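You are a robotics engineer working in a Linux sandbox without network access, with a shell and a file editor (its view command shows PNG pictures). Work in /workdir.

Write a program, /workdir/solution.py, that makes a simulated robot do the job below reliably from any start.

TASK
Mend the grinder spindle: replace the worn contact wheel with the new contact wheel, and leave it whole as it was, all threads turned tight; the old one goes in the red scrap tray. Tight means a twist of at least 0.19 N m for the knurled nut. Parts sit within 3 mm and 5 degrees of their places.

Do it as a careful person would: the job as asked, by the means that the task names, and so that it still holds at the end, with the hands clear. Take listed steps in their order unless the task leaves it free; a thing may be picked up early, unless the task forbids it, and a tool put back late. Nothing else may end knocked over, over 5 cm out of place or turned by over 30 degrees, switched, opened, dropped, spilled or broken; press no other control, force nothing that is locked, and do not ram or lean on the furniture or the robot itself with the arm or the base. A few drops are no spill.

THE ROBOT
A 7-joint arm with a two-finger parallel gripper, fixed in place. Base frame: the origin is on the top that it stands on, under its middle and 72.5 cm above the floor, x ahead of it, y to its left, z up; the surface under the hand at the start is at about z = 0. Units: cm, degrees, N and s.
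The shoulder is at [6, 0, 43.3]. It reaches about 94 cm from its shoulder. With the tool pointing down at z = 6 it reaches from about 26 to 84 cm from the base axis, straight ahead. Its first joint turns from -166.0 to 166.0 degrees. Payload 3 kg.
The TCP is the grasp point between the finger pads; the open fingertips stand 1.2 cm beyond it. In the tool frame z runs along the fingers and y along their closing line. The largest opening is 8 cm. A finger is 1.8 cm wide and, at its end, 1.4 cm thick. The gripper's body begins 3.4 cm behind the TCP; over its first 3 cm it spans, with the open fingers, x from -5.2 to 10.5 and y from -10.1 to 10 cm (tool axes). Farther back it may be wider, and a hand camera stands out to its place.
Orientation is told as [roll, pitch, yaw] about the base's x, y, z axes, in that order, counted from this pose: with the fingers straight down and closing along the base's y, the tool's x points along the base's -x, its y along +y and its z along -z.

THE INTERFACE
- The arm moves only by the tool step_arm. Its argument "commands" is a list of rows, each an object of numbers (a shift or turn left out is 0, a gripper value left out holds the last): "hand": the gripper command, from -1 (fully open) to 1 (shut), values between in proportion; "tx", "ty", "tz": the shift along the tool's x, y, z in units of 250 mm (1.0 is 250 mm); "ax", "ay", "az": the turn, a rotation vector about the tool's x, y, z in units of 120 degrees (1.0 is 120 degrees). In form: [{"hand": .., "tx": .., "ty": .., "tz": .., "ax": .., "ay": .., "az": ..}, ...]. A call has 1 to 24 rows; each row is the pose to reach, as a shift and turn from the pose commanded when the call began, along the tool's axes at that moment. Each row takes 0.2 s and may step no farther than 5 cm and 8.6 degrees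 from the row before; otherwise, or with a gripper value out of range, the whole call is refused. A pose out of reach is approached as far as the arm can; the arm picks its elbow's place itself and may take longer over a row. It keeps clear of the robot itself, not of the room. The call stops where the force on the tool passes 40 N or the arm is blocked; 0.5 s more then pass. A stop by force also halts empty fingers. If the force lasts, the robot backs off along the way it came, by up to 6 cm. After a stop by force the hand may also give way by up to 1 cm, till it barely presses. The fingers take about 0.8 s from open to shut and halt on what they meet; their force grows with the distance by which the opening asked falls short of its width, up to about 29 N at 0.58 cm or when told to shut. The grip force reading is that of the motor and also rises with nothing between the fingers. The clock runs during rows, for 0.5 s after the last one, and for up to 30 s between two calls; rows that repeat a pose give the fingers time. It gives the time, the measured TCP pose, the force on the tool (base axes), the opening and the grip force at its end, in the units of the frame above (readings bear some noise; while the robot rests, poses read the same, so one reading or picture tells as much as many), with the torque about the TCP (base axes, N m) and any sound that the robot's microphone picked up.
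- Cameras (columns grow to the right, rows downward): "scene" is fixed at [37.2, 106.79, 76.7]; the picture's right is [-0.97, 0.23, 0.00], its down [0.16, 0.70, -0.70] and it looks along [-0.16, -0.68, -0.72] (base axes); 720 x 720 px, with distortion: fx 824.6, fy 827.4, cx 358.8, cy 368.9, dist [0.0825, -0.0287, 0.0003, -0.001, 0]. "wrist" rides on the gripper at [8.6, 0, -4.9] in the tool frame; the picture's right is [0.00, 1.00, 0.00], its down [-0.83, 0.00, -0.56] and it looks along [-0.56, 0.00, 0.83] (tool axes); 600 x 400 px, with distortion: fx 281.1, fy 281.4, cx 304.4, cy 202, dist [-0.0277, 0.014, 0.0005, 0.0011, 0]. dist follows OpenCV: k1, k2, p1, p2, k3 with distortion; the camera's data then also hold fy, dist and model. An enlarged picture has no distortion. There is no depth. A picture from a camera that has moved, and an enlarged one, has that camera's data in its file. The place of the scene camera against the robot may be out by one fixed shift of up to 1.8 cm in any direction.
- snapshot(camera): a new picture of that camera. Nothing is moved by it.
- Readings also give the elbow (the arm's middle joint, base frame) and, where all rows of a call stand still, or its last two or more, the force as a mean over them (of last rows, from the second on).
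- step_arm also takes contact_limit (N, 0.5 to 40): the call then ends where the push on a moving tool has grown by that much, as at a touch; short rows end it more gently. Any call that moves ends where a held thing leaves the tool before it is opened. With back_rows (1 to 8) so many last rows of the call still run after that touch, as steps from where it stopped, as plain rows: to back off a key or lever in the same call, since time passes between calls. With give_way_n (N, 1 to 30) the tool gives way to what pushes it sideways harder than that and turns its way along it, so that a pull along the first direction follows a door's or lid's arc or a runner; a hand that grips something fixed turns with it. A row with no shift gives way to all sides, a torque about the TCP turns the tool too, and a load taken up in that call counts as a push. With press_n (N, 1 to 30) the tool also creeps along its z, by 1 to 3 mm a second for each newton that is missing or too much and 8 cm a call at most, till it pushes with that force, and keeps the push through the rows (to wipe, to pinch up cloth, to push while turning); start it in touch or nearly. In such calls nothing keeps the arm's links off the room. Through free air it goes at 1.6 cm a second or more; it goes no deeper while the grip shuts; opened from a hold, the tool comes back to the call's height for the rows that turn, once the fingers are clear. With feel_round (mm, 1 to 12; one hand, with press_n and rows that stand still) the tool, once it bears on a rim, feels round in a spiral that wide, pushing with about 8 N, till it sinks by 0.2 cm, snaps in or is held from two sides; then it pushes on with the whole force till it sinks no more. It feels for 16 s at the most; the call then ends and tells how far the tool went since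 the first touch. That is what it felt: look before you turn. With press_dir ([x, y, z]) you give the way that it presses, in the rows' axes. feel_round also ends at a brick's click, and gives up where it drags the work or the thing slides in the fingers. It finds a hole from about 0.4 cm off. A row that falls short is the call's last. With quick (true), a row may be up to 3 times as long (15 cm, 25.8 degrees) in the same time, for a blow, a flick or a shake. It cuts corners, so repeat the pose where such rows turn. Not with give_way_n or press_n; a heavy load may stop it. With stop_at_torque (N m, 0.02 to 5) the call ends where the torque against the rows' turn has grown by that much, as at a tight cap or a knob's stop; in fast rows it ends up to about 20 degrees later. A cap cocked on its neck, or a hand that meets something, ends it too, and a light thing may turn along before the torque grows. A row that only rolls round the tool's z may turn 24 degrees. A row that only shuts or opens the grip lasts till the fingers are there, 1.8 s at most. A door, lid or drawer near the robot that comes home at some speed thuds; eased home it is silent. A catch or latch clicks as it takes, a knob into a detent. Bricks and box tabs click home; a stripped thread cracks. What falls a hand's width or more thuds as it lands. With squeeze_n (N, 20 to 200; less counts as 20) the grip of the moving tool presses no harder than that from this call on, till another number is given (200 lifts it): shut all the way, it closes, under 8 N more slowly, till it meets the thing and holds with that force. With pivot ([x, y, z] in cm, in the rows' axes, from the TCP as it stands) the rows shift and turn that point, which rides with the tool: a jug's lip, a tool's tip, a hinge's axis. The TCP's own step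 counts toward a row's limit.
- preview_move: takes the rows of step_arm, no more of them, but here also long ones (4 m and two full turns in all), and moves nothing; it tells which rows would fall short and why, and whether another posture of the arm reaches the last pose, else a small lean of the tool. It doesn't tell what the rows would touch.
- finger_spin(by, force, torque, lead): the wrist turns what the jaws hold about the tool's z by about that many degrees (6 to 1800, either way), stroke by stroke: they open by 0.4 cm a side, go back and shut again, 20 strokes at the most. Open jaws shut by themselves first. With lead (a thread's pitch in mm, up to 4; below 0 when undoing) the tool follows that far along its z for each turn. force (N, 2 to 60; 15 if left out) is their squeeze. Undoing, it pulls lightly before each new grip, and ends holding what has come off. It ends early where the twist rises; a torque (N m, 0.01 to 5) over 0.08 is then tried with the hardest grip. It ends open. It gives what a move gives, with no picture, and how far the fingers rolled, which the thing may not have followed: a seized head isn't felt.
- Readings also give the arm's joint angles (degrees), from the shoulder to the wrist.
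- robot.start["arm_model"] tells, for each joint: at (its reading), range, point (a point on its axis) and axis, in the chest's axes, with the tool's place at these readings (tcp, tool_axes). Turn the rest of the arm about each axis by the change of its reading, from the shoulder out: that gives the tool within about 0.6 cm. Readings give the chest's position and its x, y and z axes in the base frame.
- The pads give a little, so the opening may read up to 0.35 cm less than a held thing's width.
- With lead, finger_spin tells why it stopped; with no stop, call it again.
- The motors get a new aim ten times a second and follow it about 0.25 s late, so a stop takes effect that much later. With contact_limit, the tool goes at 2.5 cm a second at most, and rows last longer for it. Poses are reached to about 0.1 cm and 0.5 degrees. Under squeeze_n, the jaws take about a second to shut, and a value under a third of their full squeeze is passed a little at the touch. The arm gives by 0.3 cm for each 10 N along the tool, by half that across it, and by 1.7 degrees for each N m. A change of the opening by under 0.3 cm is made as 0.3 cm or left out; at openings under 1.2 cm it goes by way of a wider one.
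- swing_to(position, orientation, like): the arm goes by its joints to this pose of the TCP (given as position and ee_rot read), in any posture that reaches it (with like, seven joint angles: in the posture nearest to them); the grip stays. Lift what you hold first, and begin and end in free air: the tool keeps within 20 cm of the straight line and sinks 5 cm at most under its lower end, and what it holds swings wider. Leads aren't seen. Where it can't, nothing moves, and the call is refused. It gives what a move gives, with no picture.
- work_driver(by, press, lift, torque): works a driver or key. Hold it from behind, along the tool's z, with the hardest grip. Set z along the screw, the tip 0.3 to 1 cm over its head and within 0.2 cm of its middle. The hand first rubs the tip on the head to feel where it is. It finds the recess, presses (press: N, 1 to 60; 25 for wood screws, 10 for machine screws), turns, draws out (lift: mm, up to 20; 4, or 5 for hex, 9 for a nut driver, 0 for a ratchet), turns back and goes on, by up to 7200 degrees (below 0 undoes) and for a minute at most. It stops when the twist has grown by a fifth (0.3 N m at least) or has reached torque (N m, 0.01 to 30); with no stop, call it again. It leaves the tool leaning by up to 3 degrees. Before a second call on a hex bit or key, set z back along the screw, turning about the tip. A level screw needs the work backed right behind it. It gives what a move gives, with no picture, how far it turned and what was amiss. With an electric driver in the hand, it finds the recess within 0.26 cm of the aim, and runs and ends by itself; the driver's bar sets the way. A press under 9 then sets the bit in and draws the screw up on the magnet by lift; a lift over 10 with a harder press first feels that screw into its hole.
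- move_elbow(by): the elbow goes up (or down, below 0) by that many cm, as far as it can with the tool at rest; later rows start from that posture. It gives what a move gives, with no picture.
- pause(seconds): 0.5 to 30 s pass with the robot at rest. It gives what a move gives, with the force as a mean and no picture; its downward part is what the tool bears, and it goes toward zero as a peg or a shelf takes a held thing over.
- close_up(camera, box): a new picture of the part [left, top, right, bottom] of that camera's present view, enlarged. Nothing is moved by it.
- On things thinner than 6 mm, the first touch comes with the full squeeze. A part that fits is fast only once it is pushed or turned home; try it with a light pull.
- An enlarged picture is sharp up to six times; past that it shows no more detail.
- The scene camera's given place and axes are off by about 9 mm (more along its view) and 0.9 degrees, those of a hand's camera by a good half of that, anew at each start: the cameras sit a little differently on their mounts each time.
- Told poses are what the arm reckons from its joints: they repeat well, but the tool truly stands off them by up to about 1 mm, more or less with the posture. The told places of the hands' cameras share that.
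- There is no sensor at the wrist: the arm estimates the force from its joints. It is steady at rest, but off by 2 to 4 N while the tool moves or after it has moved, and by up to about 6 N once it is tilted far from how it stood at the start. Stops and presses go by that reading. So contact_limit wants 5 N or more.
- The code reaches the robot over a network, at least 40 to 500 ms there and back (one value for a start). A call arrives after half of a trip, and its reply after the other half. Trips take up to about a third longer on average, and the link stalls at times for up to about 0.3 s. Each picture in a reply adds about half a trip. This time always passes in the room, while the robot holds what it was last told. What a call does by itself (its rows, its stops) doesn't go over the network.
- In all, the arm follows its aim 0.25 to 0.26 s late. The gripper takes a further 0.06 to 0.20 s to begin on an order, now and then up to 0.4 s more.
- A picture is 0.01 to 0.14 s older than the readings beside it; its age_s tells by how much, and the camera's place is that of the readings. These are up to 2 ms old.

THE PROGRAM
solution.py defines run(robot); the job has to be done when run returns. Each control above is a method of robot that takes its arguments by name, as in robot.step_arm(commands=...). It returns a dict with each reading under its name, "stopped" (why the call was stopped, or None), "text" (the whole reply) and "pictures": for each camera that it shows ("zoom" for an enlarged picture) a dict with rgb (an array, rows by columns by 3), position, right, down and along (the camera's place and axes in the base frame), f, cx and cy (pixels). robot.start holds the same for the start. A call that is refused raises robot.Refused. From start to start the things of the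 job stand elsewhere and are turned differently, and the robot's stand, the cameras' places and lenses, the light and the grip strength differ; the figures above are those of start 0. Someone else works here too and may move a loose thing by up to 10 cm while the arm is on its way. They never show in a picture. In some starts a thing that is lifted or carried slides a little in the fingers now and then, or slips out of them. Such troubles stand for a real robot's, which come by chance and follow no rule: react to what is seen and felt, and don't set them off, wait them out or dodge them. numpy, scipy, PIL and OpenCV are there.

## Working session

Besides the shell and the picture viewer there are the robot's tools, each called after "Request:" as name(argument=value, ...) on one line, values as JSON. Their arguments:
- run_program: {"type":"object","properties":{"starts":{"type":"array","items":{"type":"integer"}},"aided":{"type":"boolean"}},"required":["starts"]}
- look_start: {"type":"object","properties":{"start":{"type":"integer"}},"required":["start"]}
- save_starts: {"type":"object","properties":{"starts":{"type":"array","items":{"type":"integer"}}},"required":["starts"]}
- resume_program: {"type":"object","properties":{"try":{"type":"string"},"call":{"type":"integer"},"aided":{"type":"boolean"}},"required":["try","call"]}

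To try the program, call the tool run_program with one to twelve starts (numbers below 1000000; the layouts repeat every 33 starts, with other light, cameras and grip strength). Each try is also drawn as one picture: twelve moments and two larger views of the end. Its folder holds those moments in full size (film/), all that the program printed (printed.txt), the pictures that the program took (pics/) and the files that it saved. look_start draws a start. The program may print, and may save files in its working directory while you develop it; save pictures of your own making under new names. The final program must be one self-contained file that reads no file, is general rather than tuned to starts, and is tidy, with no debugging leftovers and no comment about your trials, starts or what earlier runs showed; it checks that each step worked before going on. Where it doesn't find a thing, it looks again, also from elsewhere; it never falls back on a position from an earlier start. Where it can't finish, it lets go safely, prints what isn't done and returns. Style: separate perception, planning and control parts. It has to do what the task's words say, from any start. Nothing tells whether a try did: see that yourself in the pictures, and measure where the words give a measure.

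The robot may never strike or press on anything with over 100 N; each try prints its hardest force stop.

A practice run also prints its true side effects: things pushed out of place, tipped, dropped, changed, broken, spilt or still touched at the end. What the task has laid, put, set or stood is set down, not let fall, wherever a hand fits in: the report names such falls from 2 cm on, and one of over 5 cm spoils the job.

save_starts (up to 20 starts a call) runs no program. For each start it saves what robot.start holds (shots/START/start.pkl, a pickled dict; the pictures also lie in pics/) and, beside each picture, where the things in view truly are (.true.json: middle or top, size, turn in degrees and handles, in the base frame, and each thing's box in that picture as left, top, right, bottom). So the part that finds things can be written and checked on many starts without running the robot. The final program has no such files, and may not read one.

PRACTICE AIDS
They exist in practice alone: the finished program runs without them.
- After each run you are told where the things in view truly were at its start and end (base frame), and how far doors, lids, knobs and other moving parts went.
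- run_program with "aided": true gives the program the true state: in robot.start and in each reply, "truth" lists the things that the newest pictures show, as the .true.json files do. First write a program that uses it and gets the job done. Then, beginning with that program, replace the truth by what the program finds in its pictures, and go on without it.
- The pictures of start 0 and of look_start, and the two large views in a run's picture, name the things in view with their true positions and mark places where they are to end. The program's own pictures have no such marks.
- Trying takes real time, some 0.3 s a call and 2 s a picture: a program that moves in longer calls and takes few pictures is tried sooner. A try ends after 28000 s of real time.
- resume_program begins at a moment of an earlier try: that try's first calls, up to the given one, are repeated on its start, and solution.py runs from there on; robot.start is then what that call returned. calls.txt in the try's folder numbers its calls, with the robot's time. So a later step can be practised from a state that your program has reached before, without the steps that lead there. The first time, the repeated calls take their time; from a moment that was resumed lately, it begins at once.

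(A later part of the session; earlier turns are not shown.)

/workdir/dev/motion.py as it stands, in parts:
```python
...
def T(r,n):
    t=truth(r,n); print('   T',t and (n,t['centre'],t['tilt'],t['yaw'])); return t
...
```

Request:
resume_program(try="013_start1", call=166, aided=true)

```text
start 1: the program ran to its end; ended at 744 s after 46 calls; force stops 0; side effects: none; picture: runs/014_start1/film.png
truly, at the start (base frame, cm): new contact wheel middle [3.4, 36.9, 2.0], turned -129.0 degrees; clamp flange middle [20.4, 43.3, 8.0], turned -135.0 degrees; spacer sleeve middle [20.4, 43.3, 9.3], turned -135.0 degrees; knurled nut middle [20.4, 43.3, 10.9], turned -135.0 degrees; thread cap middle [20.4, 43.3, 13.1], turned -135.0 degrees; worn contact wheel middle [20.4, 43.3, 5.4], turned -135.0 degrees; red scrap tray top [43.7, 62.4, 0.4], turned -135.0 degrees; leaflet middle [35.2, 19.9, 13.3], turned -126.0 degrees
truly, at the end (base frame, cm): new contact wheel middle [20.4, 43.3, 5.4], turned -158.0 degrees; clamp flange middle [20.4, 43.3, 8.0], turned -129.0 degrees; spacer sleeve middle [20.3, 43.3, 9.3], turned -123.0 degrees; knurled nut middle [20.4, 43.3, 10.9], turned -124.0 degrees; thread cap middle [20.4, 43.3, 13.1], turned -135.0 degrees; worn contact wheel middle [43.6, 62.3, 2.4], turned -68.0 degrees; red scrap tray top [43.7, 62.4, 0.4], turned -135.0 degrees; leaflet middle [35.2, 19.9, 13.3], turned -126.0 degrees; red scrap tray middle [43.7, 62.4, 1.5], turned -135.0 degrees
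131.6005235969148 -0.3000004569183583
   T ('thread cap', [20.3, 43.3, 15.6], 0, -135.0)
cap 14.3 623.8 [20.32, 43.3, 14.28] [0.1, 0.0, 71.3] F [0.0, -1.3, 1.5] w 2.32 36.3 
cap 14.0 625.2 [20.3, 43.29, 14.02] [0.1, 0.0, 71.3] F [0.1, -1.1, 1.5] w 2.32 36.0 
cap 13.8 626.0 [20.3, 43.3, 13.79] [0.1, 0.0, 71.3] F [0.3, -1.4, 1.2] w 2.32 36.0 
cap 13.6 626.9 [20.32, 43.26, 13.59] [0.1, 0.0, 71.3] F [1.2, -1.8, 1.3] w 2.32 36.1 
cap 13.5 627.7 [20.32, 43.27, 13.56] [0.1, 0.0, 71.3] F [0.8, -1.7, 2.9] w 2.32 35.7 
cap 13.4 628.5 [20.33, 43.28, 13.55] [0.1, 0.0, 71.3] F [0.5, -2.1, 4.3] w 2.32 36.4 
cap 13.3 629.4 [20.34, 43.29, 13.54] [0.1, 0.0, 71.3] F [0.3, -2.7, 6.9] w 2.32 35.5 
cap 13.2 630.2 [20.35, 43.31, 13.54] [0.0, -0.1, 71.3] F [0.0, -3.5, 9.8] w 2.32 36.4 
cap 13.1 631.0 [20.35, 43.26, 13.43] [-0.1, 0.0, 71.2] F [2.3, -5.9, 10.7] w 2.32 36.6 
   T ('thread cap', [20.4, 43.3, 13.1], 0, -135.0)
   T ('thread cap', [20.4, 43.3, 13.1], 0, -135.0)
0.2 | grip_force: 0.1 | joint angles: [55.4, 27.0, 11.6, 141.8, -24.5, 12.9, 19.9] | fingers rolled: 1.0 | strokes: 2 | stopped: the twist at the wrist rose to the torque asked for
   T ('knurled nut', [20.4, 43.3, 10.9], 0, -124.0)
0.3 | grip_force: 0.0 | joint angles: [55.5, 27.1, 11.7, 141.7, -24.1, 13.2, 20.5] | fingers rolled: 0.0 | strokes: 2 | stopped: the twist at the wrist rose to the torque asked for
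   T ('knurled nut', [20.4, 43.3, 10.9], 0, -124.0)
0.4 | grip_force: 0.1 | joint angles: [56.0, 27.1, 11.3, 141.7, -23.4, 13.1, 22.3] | fingers rolled: 1.0 | strokes: 2 | stopped: the twist at the wrist rose to the torque asked for
   T ('knurled nut', [20.4, 43.3, 10.9], 0, -124.0)
0.5 3 | grip_force: 0.1 | joint angles: [75.4, 26.1, -2.6, 142.6, 6.9, 11.6, 89.7] | fingers rolled: 90.0 | strokes: 2
   T ('knurled nut', [20.4, 43.3, 10.9], 0, -124.0)
0.7 rip_force: 0.1 | joint angles: [91.9, 27.0, -14.9, 141.7, 28.2, 13.9, 104.8] | fingers rolled: 90.0 | strokes: 2
   T ('knurled nut', [20.4, 43.3, 10.9], 0, -124.0)
1.0 | grip_force: 0.0 | joint angles: [83.6, 25.8, -8.7, 142.4, 17.9, 12.8, 81.1] | fingers rolled: 90.0 | strokes: 2
   T ('knurled nut', [20.4, 43.3, 10.9], 0, -124.0)
1.4  | grip_force: 0.1 | joint angles: [91.2, 26.6, -14.6, 141.7, 27.7, 14.4, 104.1] | fingers rolled: 90.0 | strokes: 2
   T ('knurled nut', [20.4, 43.3, 10.9], 0, -124.0)
```

```bash
cd /workdir
cat > /tmp/c.py <<'EOF'
import pickle,json,numpy as np,cv2
def chroma(rgb):
    L=np.log(cv2.GaussianBlur(rgb.astype('f'),(0,0),1.0)+4)
    return np.dstack([L[...,0]-L[...,1],L[...,2]-L[...,1],L.mean(2)])
out=[];tiles=[]
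for i in range(33):
    s=pickle.load(open(f'shots/{i}/start.pkl','rb')); t={x['name']:x for x in json.load(open(f'shots/{i}/pics/000_scene.true.json'))['things']}
    C=chroma(s['pictures']['scene']['rgb'])
    f=C.reshape(-1,3); g=f[(f[:,0]<-.1)&(f[:,2]>3.6)&(f[:,0]+f[:,1]<-.3)]
    H,xe,ye=np.histogram2d(g[:,0],g[:,1],bins=60,range=[[-1.2,.3],[-.75,.75]]); k=np.unravel_index(cv2.GaussianBlur(H,(0,0),1).argmax(),H.shape)
    m=np.array([xe[k[0]],ye[k[1]]])+.0125
    tb=np.median(g[np.linalg.norm(g[:,:2]-m,axis=1)<.05],0)
    def at(n,fx,fy):
        b=t[n]['box']; x=int(b[0]+fx*(b[2]-b[0])); y=int(b[1]+fy*(b[3]-b[1])); return C[y,x]-tb
    out.append(np.r_[tb,at('thread cap',.5,.55),at('clamp flange',.5,.85),at('worn contact wheel',.07,.45),at('new contact wheel',.07,.5),at('knurled nut',.5,.8)])
    D=C-tb; tiles.append(np.clip(np.dstack([128+D[...,0]*120,128-(D[...,0]+D[...,1])*100,128+D[...,1]*120]),0,255).astype('uint8'))
np.set_printoptions(precision=2,suppress=True,linewidth=200)
out=np.array(out); print('table cap flange worn new nut')
for q in (0,10,50,90,100): print(np.percentile(out,q,axis=0))
print(out[[9,21,16]])
cv2.imwrite('/tmp/a.png',np.vstack([np.hstack([cv2.resize(tiles[i],(450,450)) for i in r]) for r in ((0,9,21),(16,7,31))])[...,::-1])
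EOF
python3 /tmp/c.py
```

```text
table cap flange worn new nut
[-0.49 -0.2   4.22  1.02 -0.11 -0.96 -0.43  0.46 -1.27  0.41 -0.15 -0.6   0.71 -0.97 -0.89 -0.02  0.01 -1.86]
[-0.23 -0.18  4.47  1.06 -0.03 -0.81 -0.32  0.49 -0.98  0.43 -0.12 -0.52  0.86 -0.78 -0.42  0.06  0.04 -1.72]
[-0.18 -0.15  4.6   1.17  0.07 -0.38 -0.28  0.52 -0.78  0.45 -0.1  -0.46  0.9  -0.65 -0.24  0.12  0.13 -1.52]
[-0.15 -0.1   4.8   1.39  0.11 -0.14 -0.25  0.55 -0.65  0.47 -0.08 -0.35  0.94 -0.42  0.04  0.21  0.16 -1.31]
[-0.14  0.02  4.84  1.52  0.13 -0.07 -0.22  0.6  -0.41  0.49 -0.03  0.05  1.05  0.09  0.36  0.29  0.25 -1.04]
[[-0.42  0.02  4.8   1.12  0.1  -0.53 -0.34  0.51 -0.97  0.45 -0.11 -0.43  0.85 -0.45 -0.16  0.04  0.14 -1.64]
 [-0.49  0.01  4.41  1.17  0.1  -0.38 -0.43  0.55 -0.89  0.47 -0.12 -0.47  0.94 -0.74 -0.52 -0.02  0.17 -1.56]
 [-0.14 -0.2   4.58  1.52 -0.11 -0.85 -0.28  0.51 -0.73  0.46 -0.1  -0.48  0.88 -0.58 -0.31  0.15  0.12 -1.49]]
```

View /tmp/a.png

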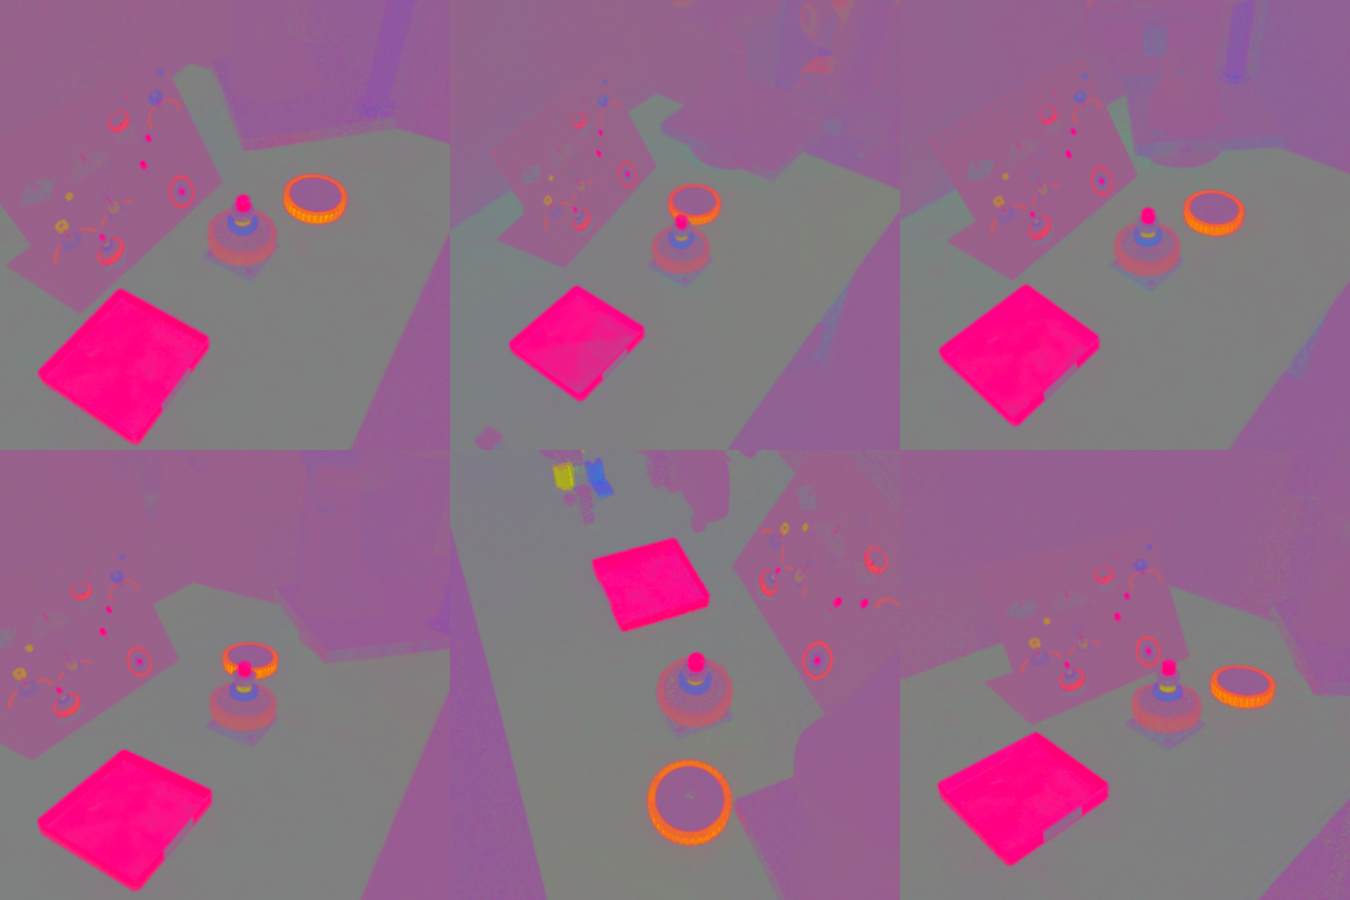

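```bash
cd /workdir; cat > /tmp/c.py <<'EOF'
import pickle,json,numpy as np,cv2
def proj(pic,P):
    d=P-pic['position']; z=d@pic['along']; x=d@pic['right']/z; y=d@pic['down']/z
    r2=x*x+y*y; k=pic['dist']; g=1+k[0]*r2+k[1]*r2*r2
    return pic['cx']+pic['f']*x*g, pic['cy']+pic['fy']*y*g
S=8
xs=np.arange(-30,40,1/S); ys=np.arange(35,-35,-1/S); X,Y=np.meshgrid(xs,ys)
acc=[]
for i in range(33):
    p=pickle.load(open(f'shots/{i}/start.pkl','rb'))['pictures']['scene']
    u,v=proj(p,np.dstack([X,Y,X*0+10]))
    im=cv2.remap(p['rgb'],u.astype('f'),v.astype('f'),1).astype(float); im[(u<0)|(u>719)|(v<0)|(v>719)]=np.nan; acc.append(im)
m=np.nan_to_num(np.nanmedian(acc,0)); m=np.clip((m/255)**.6*255,0,255).astype('uint8')
for x in range(-30,40,10): cv2.line(m,((x+30)*S,0),((x+30)*S,560),(255,255,0),1); cv2.putText(m,str(x),((x+30)*S+2,12),0,.4,(255,0,0))
for y in range(-30,40,10): cv2.line(m,(0,(35-y)*S),(560,(35-y)*S),(255,255,0),1); cv2.putText(m,str(y),(2,(35-y)*S-2),0,.4,(255,0,0))
st=[];
for i in range(33):
    t={x['name']:x for x in json.load(open(f'shots/{i}/pics/000_scene.true.json'))['things']}
    c=t['new contact wheel']['centre']; cv2.circle(m,(int((c[0]+30)*S),int((35-c[1])*S)),int(6.5*S),(255,120,0),1)
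    w=t['worn contact wheel']; a=np.radians(w['yaw']+180); A=np.array([np.cos(a),np.sin(a),0]); Bv=np.array([-A[1],A[0],0]); o=np.array([*w['centre'][:2],0])
    aa,bb=np.meshgrid(np.arange(-45,60,1/S),np.arange(35,-35,-1/S))
    p=pickle.load(open(f'shots/{i}/start.pkl','rb'))['pictures']['scene']
    u,v=proj(p,o+aa[...,None]*A+bb[...,None]*Bv)
    im=cv2.remap(p['rgb'],u.astype('f'),v.astype('f'),1).astype(float); im[(u<0)|(u>719)|(v<0)|(v>719)]=np.nan; st.append(im)
    f=lambda q:np.round([(np.array(q)-o)@A,(np.array(q)-o)@Bv],0)
    print(i,'robot',f([6,0,0]),'new',f(c),'leaf',f(t['leaflet']['centre']) if 'leaflet' in t else '',end=' ; ')
n=np.nan_to_num(np.nanmedian(st,0)).astype('uint8')
for x in range(-40,60,10): cv2.line(n,((x+45)*S,0),((x+45)*S,560),(255,255,0),1); cv2.putText(n,str(x),((x+45)*S+2,12),0,.4,(255,0,0))
for y in range(-30,40,10): cv2.line(n,(0,(35-y)*S),(900,(35-y)*S),(255,255,0),1); cv2.putText(n,str(y),(2,(35-y)*S-2),0,.4,(255,0,0))
cv2.imwrite('/tmp/a.png',np.hstack([m,n])[...,::-1])
EOF
python3 /tmp/c.py 2>/dev/null
```

```text
0 robot [-41. -21.] new [-20.   6.] leaf [  6. -25.] ; 1 robot [-41. -20.] new [-17.   7.] leaf [ -6. -27.] ; 2 robot [-41.  -7.] new [-19.   6.] leaf [ -7. -31.] ; 3 robot [-41.  -0.] new [-21.  -4.] leaf [ -6. -27.] ; 4 robot [-41. -10.] new [-18.  -2.] leaf  ; 5 robot [-41.  10.] new [-19.  -1.] leaf  ; 6 robot [-36. -22.] new [-15.  11.] leaf [  2. -35.] ; 7 robot [-35.  -5.] new [-16.   8.] leaf [  8. -30.] ; 8 robot [-36. -17.] new [-19. -10.] leaf [ 17. -28.] ; 9 robot [-39. -16.] new [-17.  -9.] leaf  ; 10 robot [-39.  -6.] new [-20.  -0.] leaf [ 18. -26.] ; 11 robot [-41. -17.] new [-20.   8.] leaf  ; 12 robot [-39. -11.] new [-20.   1.] leaf  ; 13 robot [-41. -21.] new [-17.   4.] leaf  ; 14 robot [-41.  10.]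 new [-20.   8.] leaf  ; 15 robot [-41.  10.] new [-20.  -9.] leaf [  6. -36.] ; 16 robot [-41.  -0.] new [-21. -10.] leaf [  8. -35.] ; 17 robot [-31. -12.] new [-20.   8.] leaf  ; 18 robot [-25. -15.] new [-16.   7.] leaf  ; 19 robot [-36. -17.] new [-19.  -8.] leaf [  4. -30.] ; 20 robot [-39. -16.] new [-17.  -5.] leaf [ -5. -33.] ; 21 robot [-36. -17.] new [-21.   2.] leaf [  0. -28.] ; 22 robot [-41.  -0.] new [-21.  -9.] leaf [  3. -34.] ; 23 robot [-41.  -7.] new [-18.  10.] leaf  ; 24 robot [-41. -20.] new [-17.   4.] leaf [  3. -28.] ; 25 robot [-41.  -0.] new [-19.  -8.] leaf  ; 26 robot [-41.  10.] new [-22.  -4.] leaf [  7. -31.] ; 27 robot [-45.  -5.] new [-17.  -0.] leaf  ; 28 robot [-41.  -2.] new [-17.  -8.] leaf [ 12. -33.] ; 29 robot [-36. -12.] new [-18.   8.] leaf [  3. -34.] ; 30 robot [-39. -16.] new [-19.  -4.] leaf [ 14. -32.] ; 31 robot [-41.  10.] new [-21.   3.] leaf  ; 32 robot [-36.  -7.] new [-18. -12.] leaf  ; 
```

View /tmp/a.png

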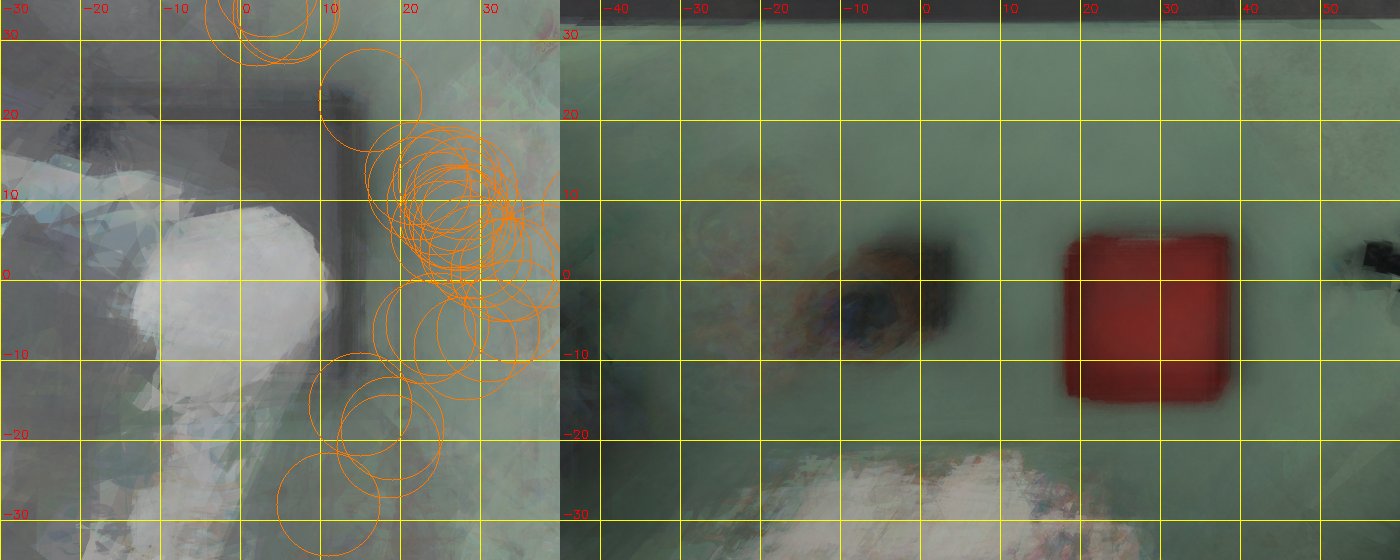

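```bash
cd /workdir
cat > dev/p0_head.py <<'EOF'
"""Replace the contact wheel of the grinder spindle.

The cap, nut, sleeve and flange are taken off and parked on the bench, the worn wheel goes into the
scrap tray, the new wheel onto the shaft, and the rest goes back on in reverse order.  The shaft is
longer than the fingers, so the flange and the wheels are held with the hand leaning, which lets
the shaft pass between the gripper's body and its camera.

Units: cm, degrees, N; all places are in the robot's base frame, with the bench top at z = 0.
"""
from dataclasses import dataclass

import cv2
import numpy as np
from scipy.optimize import least_squares
from scipy.spatial.transform import Rotation


class Trouble(Exception):
    """A step failed in a way that the program cannot put right."""


# ======================================================================================
# The parts and the hand
# ======================================================================================

@dataclass(frozen=True)
class Shape:
    """A body of revolution, with heights counted from its foot."""
    rings: tuple    # what it is made of: (inner radius, outer radius, bottom, top)
    edges: tuple    # its sharp circular edges: (radius, height)
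    marks: tuple    # circles that show a colour (+1) or lack it (-1): (colour, radius, height, sign)

    @property
    def radius(self):
        return max(ring[1] for ring in self.rings)

    @property
    def height(self):
        return max(ring[3] for ring in self.rings)

    def raised(self, by):
        return Shape(tuple((a, b, low + by, high + by) for a, b, low, high in self.rings),
                     tuple((r, z + by) for r, z in self.edges),
                     tuple((c, r, z + by, s) for c, r, z, s in self.marks))

    def __add__(self, other):
        return Shape(self.rings + other.rings, self.edges + other.edges, self.marks + other.marks)


def collar(colour, bore, radius, height):
    return Shape(((bore, radius, 0.0, height),),
                 ((radius, 0.0), (radius, height), (bore, height), (bore, 0.0)),
                 ((colour, 0.8 * radius, height, 1), (colour, 0.8 * radius, 0.1, 1),
                  (colour, radius + 0.6 * height + 0.3, height / 2, -1)))


def wheel(colour):
    return Shape(((1.03, 2.1, 0.0, 4.0), (2.1, 4.6, 0.0, 0.8), (4.6, 6.3, 0.0, 2.6)),
                 ((1.03, 4.0), (2.1, 4.0), (5.0, 2.6), (4.6, 2.6)),
                 ((colour, 5.4, 2.6, 1), (colour, 5.9, 2.6, 1), (colour, 4.2, 2.6, -1), (colour, 8.6, 1.5, -1)))


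@dataclass(frozen=True)
class Part:
    name: str
    shape: Shape
    seat: float     # height of its foot on the spindle
    width: float    # diameter where it is gripped
    grip: float     # height of the TCP above its foot
    lean: float     # how far the hand leans to hold it


CAP_SHAPE = Shape(((0.0, 1.2, 0.0, 1.6), (0.0, 1.0, 1.6, 1.8), (0.0, 0.8, 1.8, 2.0)),
                  ((1.2, 0.0), (1.2, 1.6), (0.8, 2.0)),
                  (("red", 0.7, 1.7, 1), ("red", 0.9, 0.2, 1), ("red", 2.6, 1.0, -1)))
CAP = Part("thread cap", CAP_SHAPE, 12.1, 2.4, 1.4, 0.0)
NUT = Part("knurled nut", collar("black", 0.62, 2.06, 1.6), 10.1, 4.15, 1.4, 0.0)
SLEEVE = Part("spacer sleeve", collar("brass", 1.03, 1.6, 1.4), 8.6, 3.2, 1.4, 0.0)
FLANGE = Part("clamp flange", collar("blue", 1.03, 2.6, 1.2), 7.4, 5.2, 1.62, 45.0)
WORN_WHEEL = Part("worn contact wheel", wheel("brown"), 3.4, 4.2, 3.3, 45.0)
NEW_WHEEL = Part("new contact wheel", wheel("orange"), 3.4, 4.2, 3.3, 45.0)
EOF
cat > dev/p1_perception.py <<'EOF'


# ======================================================================================
# Perception
# ======================================================================================

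def tints(rgb):
    """Per pixel: log(red / green), log(blue / green) and log brightness."""
    logs = np.log(cv2.GaussianBlur(rgb.astype(np.float32), (0, 0), 1.0) + 4.0)
    return np.dstack([logs[..., 0] - logs[..., 1], logs[..., 2] - logs[..., 1], logs.mean(axis=2)])


def bench_tint(rgb):
    """The tint of the bench: the greenest of those that fill a good share of the picture."""
    pixels = tints(rgb).reshape(-1, 3)[::3]
    pixels = pixels[pixels[:, 2] > 3.3]
    counts, reds, blues = np.histogram2d(pixels[:, 0], pixels[:, 1], bins=80, range=[[-1.3, 0.7], [-1, 1]])
    counts = cv2.GaussianBlur(counts, (0, 0), 1.0)
    peaks = np.argwhere((counts == cv2.dilate(counts, np.ones((5, 5)))) & (counts > 0.12 * counts.max()))
    red, blue = min(((reds[i], blues[j]) for i, j in peaks), key=sum)
    near = np.hypot(pixels[:, 0] - red - 0.0125, pixels[:, 1] - blue - 0.0125) < 0.05
    return np.median(pixels[near], axis=0)


def ramp(values, low, high):
    return np.clip((values - low) / (high - low), 0.0, 1.0)


# How surely a pixel has a colour, from its tint less that of the bench.
COLOURS = {
    "bench": lambda r, b, v: ramp(np.hypot(r, b), 0.13, 0.08) * ramp(v, -1.2, -0.9),
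    "red": lambda r, b, v: ramp(r, 0.5, 0.7) * ramp(b, -0.3, -0.15),
    "orange": lambda r, b, v: ramp(r, 0.55, 0.7) * ramp(b, -0.1, -0.25),
    "brown": lambda r, b, v: ramp(r, 0.27, 0.37) * ramp(r, 0.8, 0.65) * ramp(b, 0.1, 0.03) * ramp(b, -0.45, -0.3),
    "blue": lambda r, b, v: ramp(b - r, 0.35, 0.55),
    "brass": lambda r, b, v: ramp(b, -0.2, -0.35) * ramp(r, 0.1, 0.2) * ramp(r, 0.75, 0.6),
    "black": lambda r, b, v: (ramp(v, -0.3, -0.55) * ramp(r + b, 0.08, 0.2) * ramp(abs(r - b), 0.35, 0.25)
                              + ramp(v, -1.1, -1.4) * ramp(abs(r - b), 0.35, 0.25)).clip(0, 1),
}


class View:
    """A picture and its camera.  `mount` is how the camera truly sits against its told place: a
    turn (radians) and a shift, in its own axes.  `cover` holds boxes, as corners, that hide things."""

    def __init__(self, picture, bench, mount=np.zeros(6), cover=()):
        self.picture = picture
        self.rgb = cv2.GaussianBlur(picture["rgb"].astype(np.float32), (0, 0), 0.8)
        self.tint = tints(picture["rgb"]) - bench.astype(np.float32)
        self.cover = cover
        self.set_mount(mount)

    def set_mount(self, mount):
        self.origin, self.axes = self.place(mount)
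        self.open = np.ones(self.rgb.shape[:2], np.float32)
        for corners in self.cover:
            cv2.fillConvexPoly(self.open, cv2.convexHull(self.project(corners).round().astype(np.int32)), 0.0)

    def place(self, mount):
        told = np.array([self.picture[k] for k in ("right", "down", "along")], float).T
        return self.picture["position"] + told @ mount[3:], told @ Rotation.from_rotvec(mount[:3]).as_matrix()

    def project(self, points, mount=None):
        origin, axes = (self.origin, self.axes) if mount is None else self.place(mount)
        local = (points - origin) @ axes
        depth = np.maximum(local[..., 2], 0.5)
        x, y = np.clip(local[..., 0] / depth, -3, 3), np.clip(local[..., 1] / depth, -3, 3)
        k1, k2, p1, p2, k3 = self.picture.get("dist", np.zeros(5))
        r2 = np.minimum(x * x + y * y, 2.0)
        gain = 1 + r2 * (k1 + r2 * (k2 + r2 * k3))
        x, y = x * gain + 2 * p1 * x * y + p2 * (r2 + 2 * x * x), y * gain + p1 * (r2 + 2 * y * y) + 2 * p2 * x * y
        return np.stack([self.picture["cx"] + self.picture["f"] * x,
                         self.picture["cy"] + self.picture.get("fy", self.picture["f"]) * y], axis=-1)

    def colour(self, name):
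        return COLOURS[name](*np.moveaxis(self.tint, 2, 0)).astype(np.float32)

    @staticmethod
    def sample(image, pixels):
        """The image at an array of pixels (rows by columns by 2); 0 outside it."""
        return cv2.remap(image, pixels.astype(np.float32), None, cv2.INTER_LINEAR, borderMode=cv2.BORDER_CONSTANT)


def circle(radius, height, count):
    angles = (np.arange(count) + 0.5) * 2 * np.pi / count
    return np.c_[radius * np.cos(angles), radius * np.sin(angles), np.full(count, height)]


def grid(centre, half, step):
    """The (x, y) of a square grid, rows by columns by 2."""
    offsets = np.arange(-int(half / step), int(half / step) + 1) * step
    return np.dstack(np.meshgrid(centre[0] + offsets, centre[1] + offsets))


def colour_scores(view, marks, feet):
    """For each foot (x, y, z): how well the colours around it match the marks, from 0 to 1."""
    shown, lacking = [], []
    for colour, radius, height, sign in marks:
        pixels = view.project(feet[:, None] + circle(radius, height, 16))
        seen = view.sample(view.open, pixels)
        share = (view.sample(view.colour(colour), pixels) * seen).sum(axis=1) / np.maximum(seen.sum(axis=1), 9)
        (shown if sign > 0 else lacking).append(share)
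    return np.mean(shown, axis=0) - (np.mean(lacking, axis=0) if lacking else 0.0)


def search(view, shape, centre, half, height=0.0):
    """The best place for the shape's colours within a square, standing at that height: (xy, score)."""
    places = grid(centre, half, max(0.3, half / 80))
    flat = places.reshape(-1, 2)
    scores = colour_scores(view, shape.marks, np.c_[flat, np.full(len(flat), height)])
    best = flat[cv2.GaussianBlur(scores.reshape(places.shape[:2]), (0, 0), 0.8).argmax()]
    flat = grid(best, 0.4 * shape.radius + 0.5, 0.1).reshape(-1, 2)
    scores = colour_scores(view, shape.marks, np.c_[flat, np.full(len(flat), height)])
    weights = np.maximum(scores - scores.max() + 0.06, 0.0)
    return weights @ flat / weights.sum(), float(scores.max())


def posed(points, pose):
    """Points of a shape whose foot is at pose[:3] and which is tipped by the turn pose[3:5] (radians)."""
    return Rotation.from_rotvec([pose[3], pose[4], 0.0]).apply(points) + pose[:3]


def visible_edges(view, shape, pose):
    """Points on the shape's edges that the view shows, and their tangents, in the shape's axes."""
    points = np.vstack([circle(r, z, int(30 + 14 * r)) for r, z in shape.edges])
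    eye = Rotation.from_rotvec([pose[3], pose[4], 0.0]).inv().apply(view.origin - pose[:3])
    rays = (eye - points) / np.linalg.norm(eye - points, axis=1, keepdims=True)
    along = points[:, None] + rays[:, None] * np.geomspace(0.08, 12.0, 70)[:, None]
    r, z = np.hypot(along[..., 0], along[..., 1]), along[..., 2]
    hidden = np.zeros(len(points), bool)
    for inner, outer, low, high in shape.rings:
        hidden |= ((r > inner + 0.01) & (r < outer - 0.01) & (z > low) & (z < high)).any(axis=1)
    hidden |= view.sample(view.open, view.project(posed(points, pose))[None])[0] < 0.99
    points = points[~hidden]
    return points, np.c_[-points[:, 1], points[:, 0], np.zeros(len(points))] / np.hypot(*points.T[:2])[:, None]


@dataclass
class Matches:
    """Edge points of a shape, with the picture's edges that lie nearest to them."""
    view: View
    points: np.ndarray
    pixels: np.ndarray
    normals: np.ndarray     # across the edge, scaled so that a miss comes out in cm
    weights: np.ndarray

    def misses(self, pose, mount=None):
        return ((self.view.project(posed(self.points, pose), mount) - self.pixels) * self.normals).sum(axis=1)


def match_edges(view, shape, pose, reach):
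    """Pair the shape's edges with the clearest edge of the picture within `reach` cm of each."""
    points, tangents = visible_edges(view, shape, pose)
    if len(points) < 20:
        return None
    world = posed(points, pose)
    pixels = view.project(world)
    along = view.project(posed(points + 0.01 * tangents, pose)) - pixels
    normals = along[:, ::-1] * [1, -1] / np.linalg.norm(along, axis=1, keepdims=True)
    scale = view.picture["f"] / np.maximum((world - view.origin) @ view.axes[:, 2], 1.0)
    span = max(3.0, reach * np.median(scale))
    steps = np.arange(-span - 1, span + 1.01, 0.5)
    across = pixels[:, None] + steps[:, None] * normals[:, None]
    sideways = normals[:, None, ::-1] * [1, -1]
    profile = sum(view.sample(view.rgb, across + k * sideways) for k in (-2, -1, 0, 1, 2)) / 5
    usable = cv2.erode(view.sample(view.open, across), np.ones((1, 7)))[:, 2:-2] > 0.99
    strength = np.linalg.norm(profile[:, 4:] - profile[:, :-4], axis=2) * usable
    strength /= np.sqrt(profile.mean(axis=(1, 2)) + 20.0)[:, None]
    steps = steps[2:-2]
    peaks = np.pad((strength[:, 1:-1] >= strength[:, :-2]) & (strength[:, 1:-1] > strength[:, 2:]), ((0, 0), (1, 1)))
    best = (np.minimum(strength, 2.0) * peaks * np.exp(-(steps / span) ** 2)).argmax(axis=1)
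    rows = np.arange(len(points))
    weights = ramp(strength[rows, best] * peaks[rows, best], 0.25, 1.2)
    return Matches(view, points, pixels + steps[best, None] * normals, normals / scale[:, None], weights)


def fit_shape(view, shape, pose, freedom, reach=0.4):
    """Move the shape along the rows of `freedom` (each a typical change of its pose) till its edges
    lie on those of the picture.  Gives the pose and the share of the edges that were then found."""
    start, freedom = np.asarray(pose, float), np.asarray(freedom, float)
    amounts = np.zeros(len(freedom))
    for span in (reach, reach, reach / 2, reach / 2, 0.1, 0.07):
        matches = match_edges(view, shape, start + amounts @ freedom, span)
        if matches is None:
            return start, 0.0
        amounts = least_squares(
            lambda a: np.r_[matches.weights * matches.misses(start + a @ freedom) / (span / 4), 0.5 * a],
            amounts, loss="cauchy", max_nfev=12).x
    pose = start + amounts @ freedom
    return pose, float(np.mean((np.abs(matches.misses(pose)) < 0.045) * matches.weights))
EOF
cat > dev/tools.py <<'EOF'
import pickle,glob,json
for f in ('p0_head','p1_perception'): exec(open(f'/workdir/dev/{f}.py').read())
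np.set_printoptions(precision=3,suppress=True,linewidth=200)
TOOL_DOWN=np.diag([-1.,1.,-1.])
def finger_boxes(position,axes,width,margin=0.12):
    boxes=[]
    for side in (-1,1):
        for stations in (((1.25,0,1.45),(-0.75,0,1.45)),((-0.75,.8,1.5),(-2.2,1.3,2.6))):
            pts=[(x,side*(width/2+y),z+np.sign(z-.2)*margin) for z,a,b in stations for y in (a-margin,b+margin) for x in (-.95-margin,.95+margin)]
            boxes.append(position+np.array(pts)@axes.T)
        boxes.append(position+np.array([(x,side*(width/2+y),z) for z in (-2,-3.4) for y in (.8,2.8) for x in (-1.2,1.2)])@axes.T)
    return boxes
def load(path,bench,mount=np.zeros(6)):
    d=pickle.load(open(path,'rb')); r=d['reading']
    R=Rotation.from_euler('xyz',r['ee_rot'],degrees=True).as_matrix()@TOOL_DOWN
    v=View(d['pic'],bench,mount,finger_boxes(np.array(r['position']),R,r['gripper_width'])); v.d=d; v.tcp=np.array(r['position']); v.R=R
    return v
def draw(view,shape,pose,k=2):
    im=cv2.resize(np.clip((view.picture['rgb']/255.)**.7*255*(0.6+0.4*view.open[...,None]),0,255).astype('uint8'),None,fx=k,fy=k,interpolation=cv2.INTER_CUBIC)
    p,_=visible_edges(view,shape,pose)
    for u in view.project(posed(p,pose)): cv2.circle(im,(int((u[0]+.5)*k),int((u[1]+.5)*k)),1,(0,255,0),-1)
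    return im
def sheet(ims,cols,path='/tmp/a.png',w=600):
    ims=[cv2.resize(i,(w,w*2//3),interpolation=cv2.INTER_AREA) for i in ims]
    while len(ims)%cols: ims.append(ims[0]*0)
    cv2.imwrite(path,np.vstack([np.hstack(ims[k:k+cols]) for k in range(0,len(ims),cols)])[...,::-1])
EOF
cat > /tmp/g.py <<'EOF'
exec(open('/workdir/dev/tools.py').read())
bench=bench_tint(pickle.load(open(glob.glob('/workdir/runs/012*/v*_oldtray.pkl')[0],'rb'))['pic']['rgb']); print(bench)
G=lambda run,tag: glob.glob(f'/workdir/runs/{run}*/v*_{tag}.pkl')[0]
c=[20.36,43.28]
SHAFT=Shape(((0,1.0,3.4,9.5),(0,.6,9.5,12.85)),((.45,13.0),),())
def stack(*ps):
    s=SHAFT
    for p in ps: s=s+p.shape.raised(p.seat)
    return s
items=[('012','sleeve',stack(WORN_WHEEL,FLANGE,SLEEVE),c),('012','flange',stack(WORN_WHEEL,FLANGE),c),('012','old',stack(WORN_WHEEL),c),
('012','new',NEW_WHEEL.shape,[3.4,36.9]),('012','newgrip',NEW_WHEEL.shape,[3.43,36.9]),('013','flangetable',FLANGE.shape,[-2,52]),('013','sleevetable',SLEEVE.shape,[15.93,62]),('013','nuttable',NUT.shape,[11,56.95]),
('014','captable',CAP.shape,[6,52]),('014','nutdone',stack(NEW_WHEEL,FLANGE,SLEEVE,NUT),c),('014','capdone',stack(NEW_WHEEL,FLANGE,SLEEVE,NUT,CAP),c),('013','sleeveon',stack(NEW_WHEEL,FLANGE,SLEEVE),c)]
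if __name__=='__main__':
  ims=[]
  for run,tag,sh,xy in items:
    v=load(G(run,tag),bench)
    p,s=search(v,sh,xy,3)
    pose,q=fit_shape(v,sh,[*p,0,0,0],np.eye(5)[:3]*.5)
    print(tag,p-xy,round(s,2),pose[:3]-[*xy,0],round(q,2)); ims.append(draw(v,sh,pose))
  sheet(ims,3)
EOF
python3 /tmp/g.py
```

```text
[-0.214 -0.101  4.427]
sleeve [ 0.169 -0.075] 0.78 [ 0.053 -0.424  0.625] 0.61
flange [0.169 0.005] 1.0 [ 0.131 -0.095  0.835] 0.66
old [ 0.202 -0.014] 1.0 [ 0.165 -0.11   0.82 ] 0.68
new [0.166 0.1  ] 1.0 [ 0.15   0.206 -0.652] 0.45
newgrip [ 0.204 -0.185] 1.0 [ 0.174 -0.053  0.428] 0.8
flangetable [ 0.197 -0.011] 1.0 [ 0.182 -0.045  0.163] 0.99
sleevetable [ 0.189 -0.103] 1.0 [ 0.162 -0.212  0.146] 1.0
nuttable [ 0.163 -0.649] 0.31 [ 0.002 -0.293  0.295] 0.98
captable [ 0.175 -0.021] 1.0 [ 0.158 -0.115  0.1  ] 0.99
nutdone [ 0.099 -0.305] 0.46 [ 0.081 -0.456  0.642] 0.58
capdone [ 0.08  -0.278] 0.59 [ 0.052 -0.418  0.435] 0.4
sleeveon [ 0.19  -0.101] 0.78 [ 0.061 -0.454  0.627] 0.6
```

View /tmp/a.png

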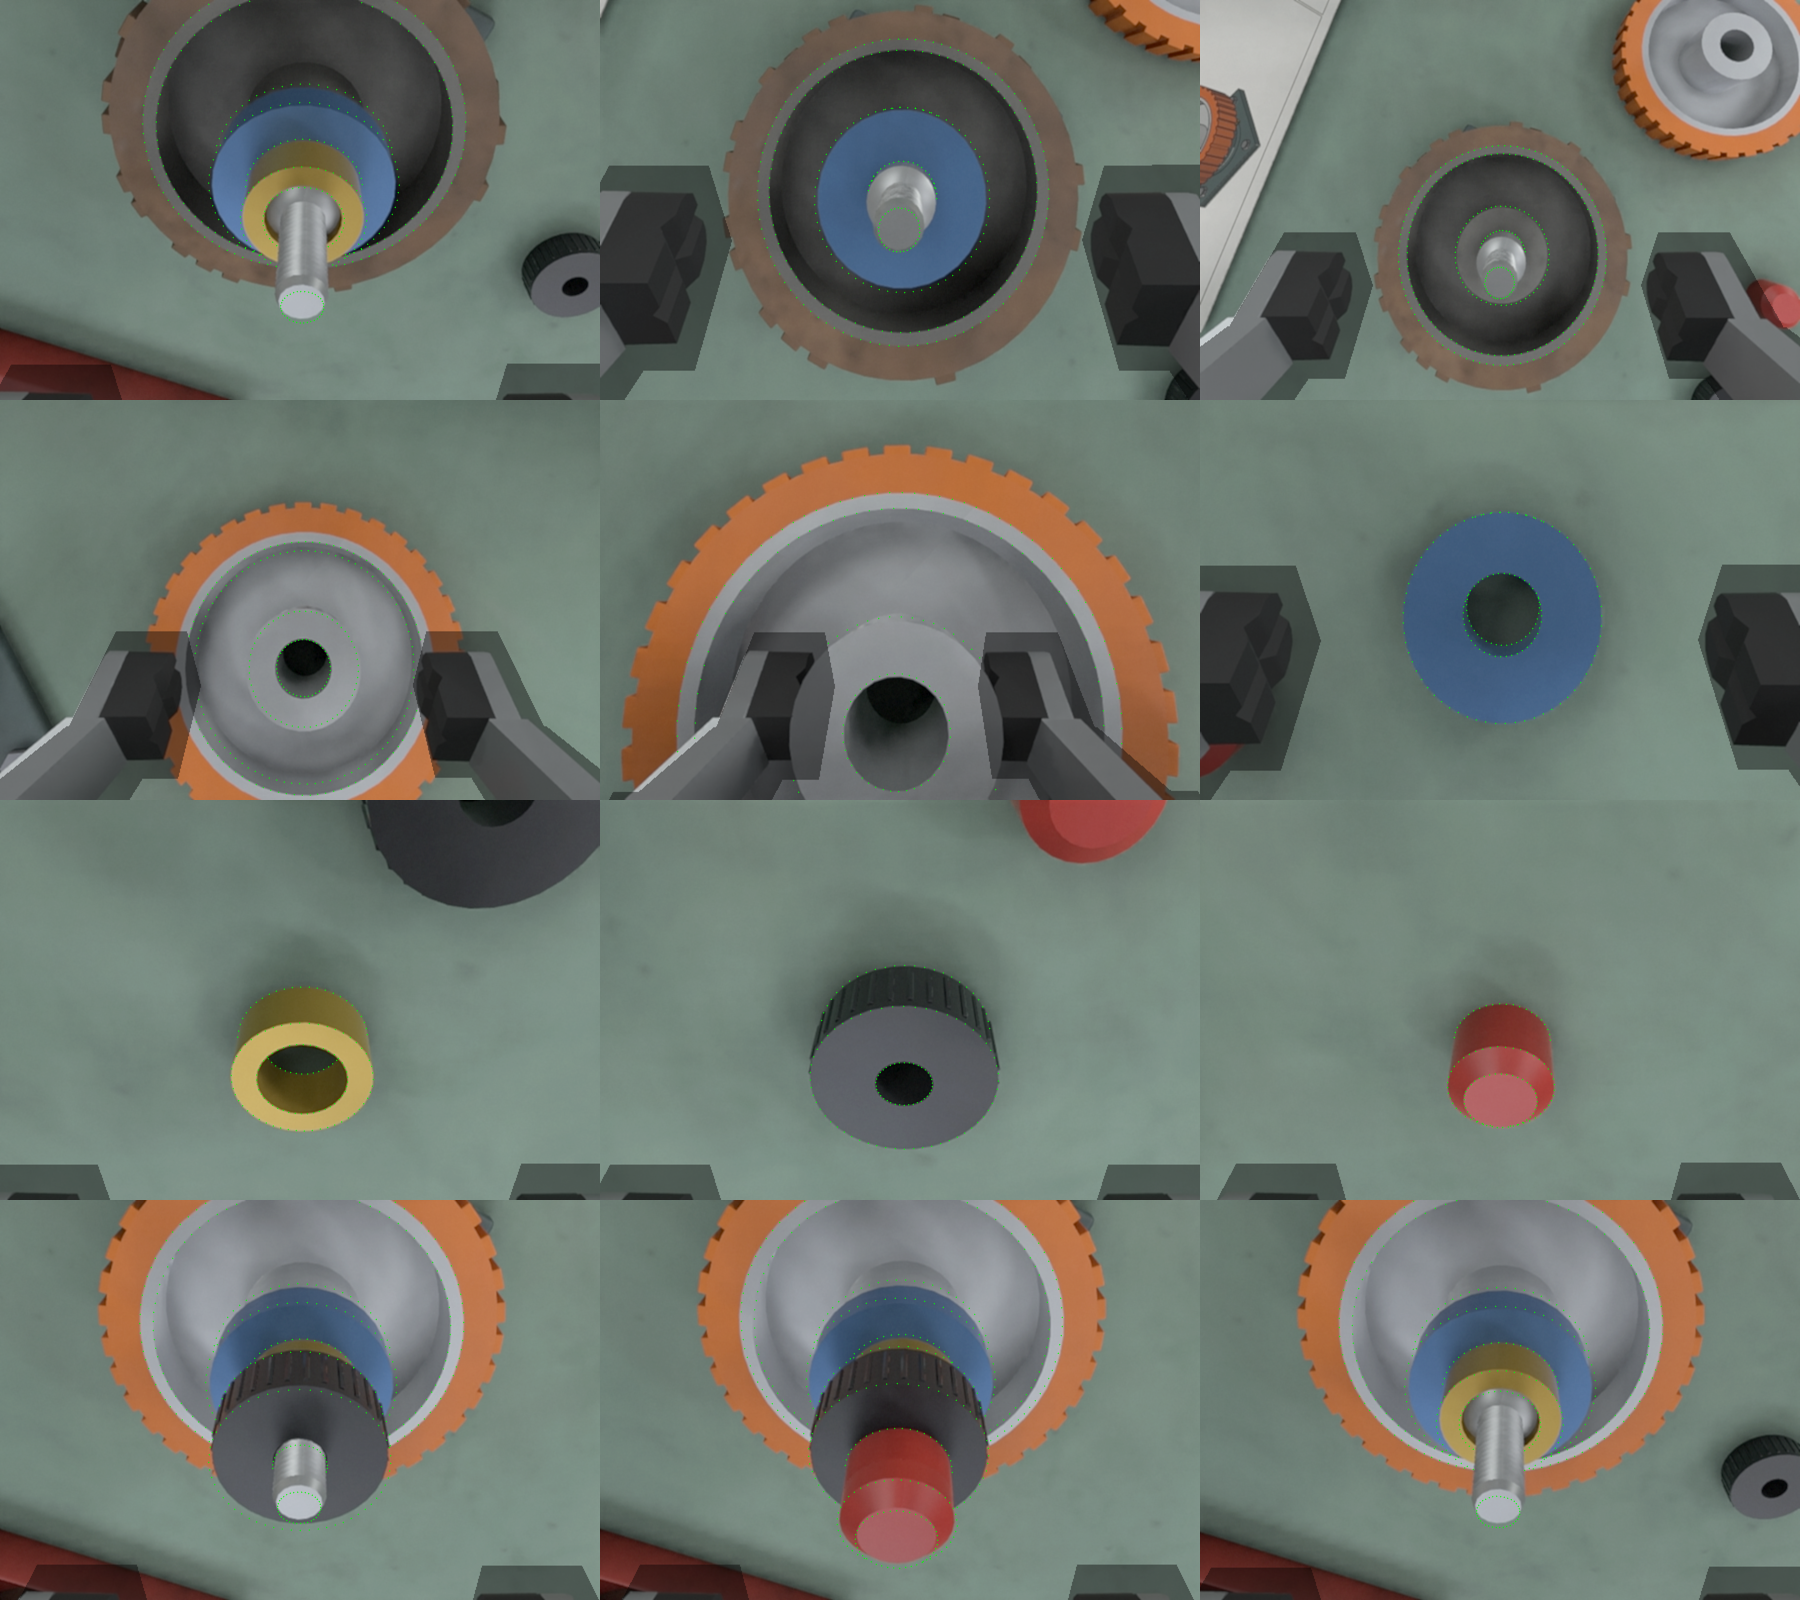

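```bash
cd /workdir; cat > /tmp/g2.py <<'EOF'
import sys; sys.argv=['x']; __name__='x'
exec(open('/tmp/g.py').read())
D=dict(wr1=5.2,wr2=4.8,wz=2.6,hub=2.1,wb=1.03,fb=1.03,fr=2.6,sb=1.03,sr=1.6,nr=2.06,nb=.62,nseat=10.1,cseat=12.1,cr=1.2,ct=.8,cz=1.6,str=.45,stz=13.0)
K=list(D)
def edges(name,d):
    return dict(W=[(d['wb'],4),(d['hub'],4),(d['wr1'],d['wz']),(d['wr2'],d['wz'])],F=[(d['fr'],0),(d['fr'],1.2),(d['fb'],1.2),(d['fb'],0)],S=[(d['sr'],0),(d['sr'],1.4),(d['sb'],1.4),(d['sb'],0)],
      N=[(d['nr'],0),(d['nr'],1.6),(d['nb'],1.6)],C=[(d['cr'],0),(d['cr'],d['cz']),(d['ct'],2)],T=[(d['str'],d['stz'])])[name]
def seat(n,d): return dict(W=3.4,F=7.4,S=8.6,N=d['nseat'],C=d['cseat'],T=0)[n]
names=['TWFS','TWF','TW','W','W','F','S','N','C','TWFSN','WFSNC','TWFS']
def E(nm,d): return [(r,z+(seat(n,d) if len(nm)>1 else 0)) for n in nm for r,z in edges(n,d)]
views=[load(G(r,t),bench) for r,t,_,_ in items]
x=np.r_[np.zeros(6),[D[k] for k in K],np.zeros(3*len(items))]; x0=x.copy()
x[3:6]=[.15,-.05,.15]
def unpack(x): return x[:6],dict(zip(K,x[6:6+len(K)])),x[6+len(K):].reshape(-1,3)
for span in (.4,.3,.2,.15,.1,.07,.07):
    m,d,off=unpack(x); M=[]
    for i,(v,it,nm) in enumerate(zip(views,items,names)):
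        v.set_mount(m); pose=np.r_[np.r_[it[3],0]+off[i],0,0]
        for j,e in enumerate(E(nm,d)):
            rings=tuple((a+.06 if a else 0,b-.04,l,h) if b<6 and a<4 else (a+.25,b,l,h) for a,b,l,h in it[2].rings)
            mm=match_edges(v,Shape(rings,(e,),()),pose,span)
            if mm: M.append((i,j,mm,mm.points[:,:2]/e[0]))
    def res(x):
        m,d,off=unpack(x); out=[]
        for i,j,mm,u in M:
            r,z=E(names[i],d)[j]; mm.points=np.c_[u*r,np.full(len(u),z)]
            out.append(mm.weights*mm.misses(np.r_[np.r_[items[i][3],0]+off[i],0,0],m)/(span/4))
        return np.r_[np.concatenate(out),off.ravel()/.05*1.0,m[:3]/.02,m[3:]/1]
    x=least_squares(res,x,loss='soft_l1',max_nfev=8).x
m,d,off=unpack(x); print(np.degrees(m[:3]),m[3:]); print({k:round(float(v),3) for k,v in d.items()}); print(off)
for v,t in zip(views,items):
    if t[1]=='nuttable': print(v.tint[230:260:10,270:340:30])
EOF
python3 /tmp/g2.py
```

```text
[-0.214 -0.101  4.427]Traceback (most recent call last):
  File "/tmp/g2.py", line 21, in <module>
    mm=match_edges(v,Shape(rings,(e,),()),pose,span)
  File "<string>", line 153, in match_edges
  File "<string>", line 133, in visible_edges
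  File "<string>", line 81, in sample
cv2.error: OpenCV(4.12.0) /io/opencv/modules/imgproc/src/imgwarp.cpp:1713: error: (-215:Assertion failed) dst.cols < SHRT_MAX && dst.rows < SHRT_MAX && src.cols < SHRT_MAX && src.rows < SHRT_MAX in function 'remap'
```

```bash
cd /workdir; sed -i 's|off.ravel()/.05\*1.0,|off.ravel()/.03,(x-x0)[6:6+len(K)]/.2,|' /tmp/g2.py; python3 /tmp/g2.py
```

```text
[-0.214 -0.101  4.427]
[ 0.318 -0.02  -0.01 ] [0.195 0.076 0.077]
{'wr1': 5.2, 'wr2': 4.804, 'wz': 2.494, 'hub': 2.11, 'wb': 1.023, 'fb': 1.027, 'fr': 2.614, 'sb': 1.032, 'sr': 1.616, 'nr': 2.107, 'nb': 0.641, 'nseat': 10.078, 'cseat': 12.096, 'cr': 1.206, 'ct': 0.805, 'cz': 1.594, 'str': 0.503, 'stz': 13.094}
[[ 0.007 -0.006 -0.014]
 [-0.019  0.011 -0.028]
 [ 0.01  -0.001 -0.027]
 [-0.023  0.041 -0.004]
 [-0.023  0.043  0.046]
 [-0.003  0.004 -0.018]
 [ 0.02  -0.035  0.003]
 [-0.1   -0.006  0.019]
 [ 0.003  0.018  0.011]
 [ 0.027 -0.029 -0.014]
 [-0.005 -0.022 -0.001]
 [ 0.004 -0.033 -0.038]]
[[[ 0.17   0.181 -0.241]
  [ 0.168  0.177 -0.268]
  [ 0.177  0.178 -0.315]]

 [[ 0.167  0.175 -0.216]
  [ 0.176  0.182 -0.255]
  [ 0.18   0.18  -0.28 ]]

 [[ 0.17   0.178 -0.211]
  [ 0.178  0.181 -0.239]
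  [ 0.174  0.175 -0.262]]]
```

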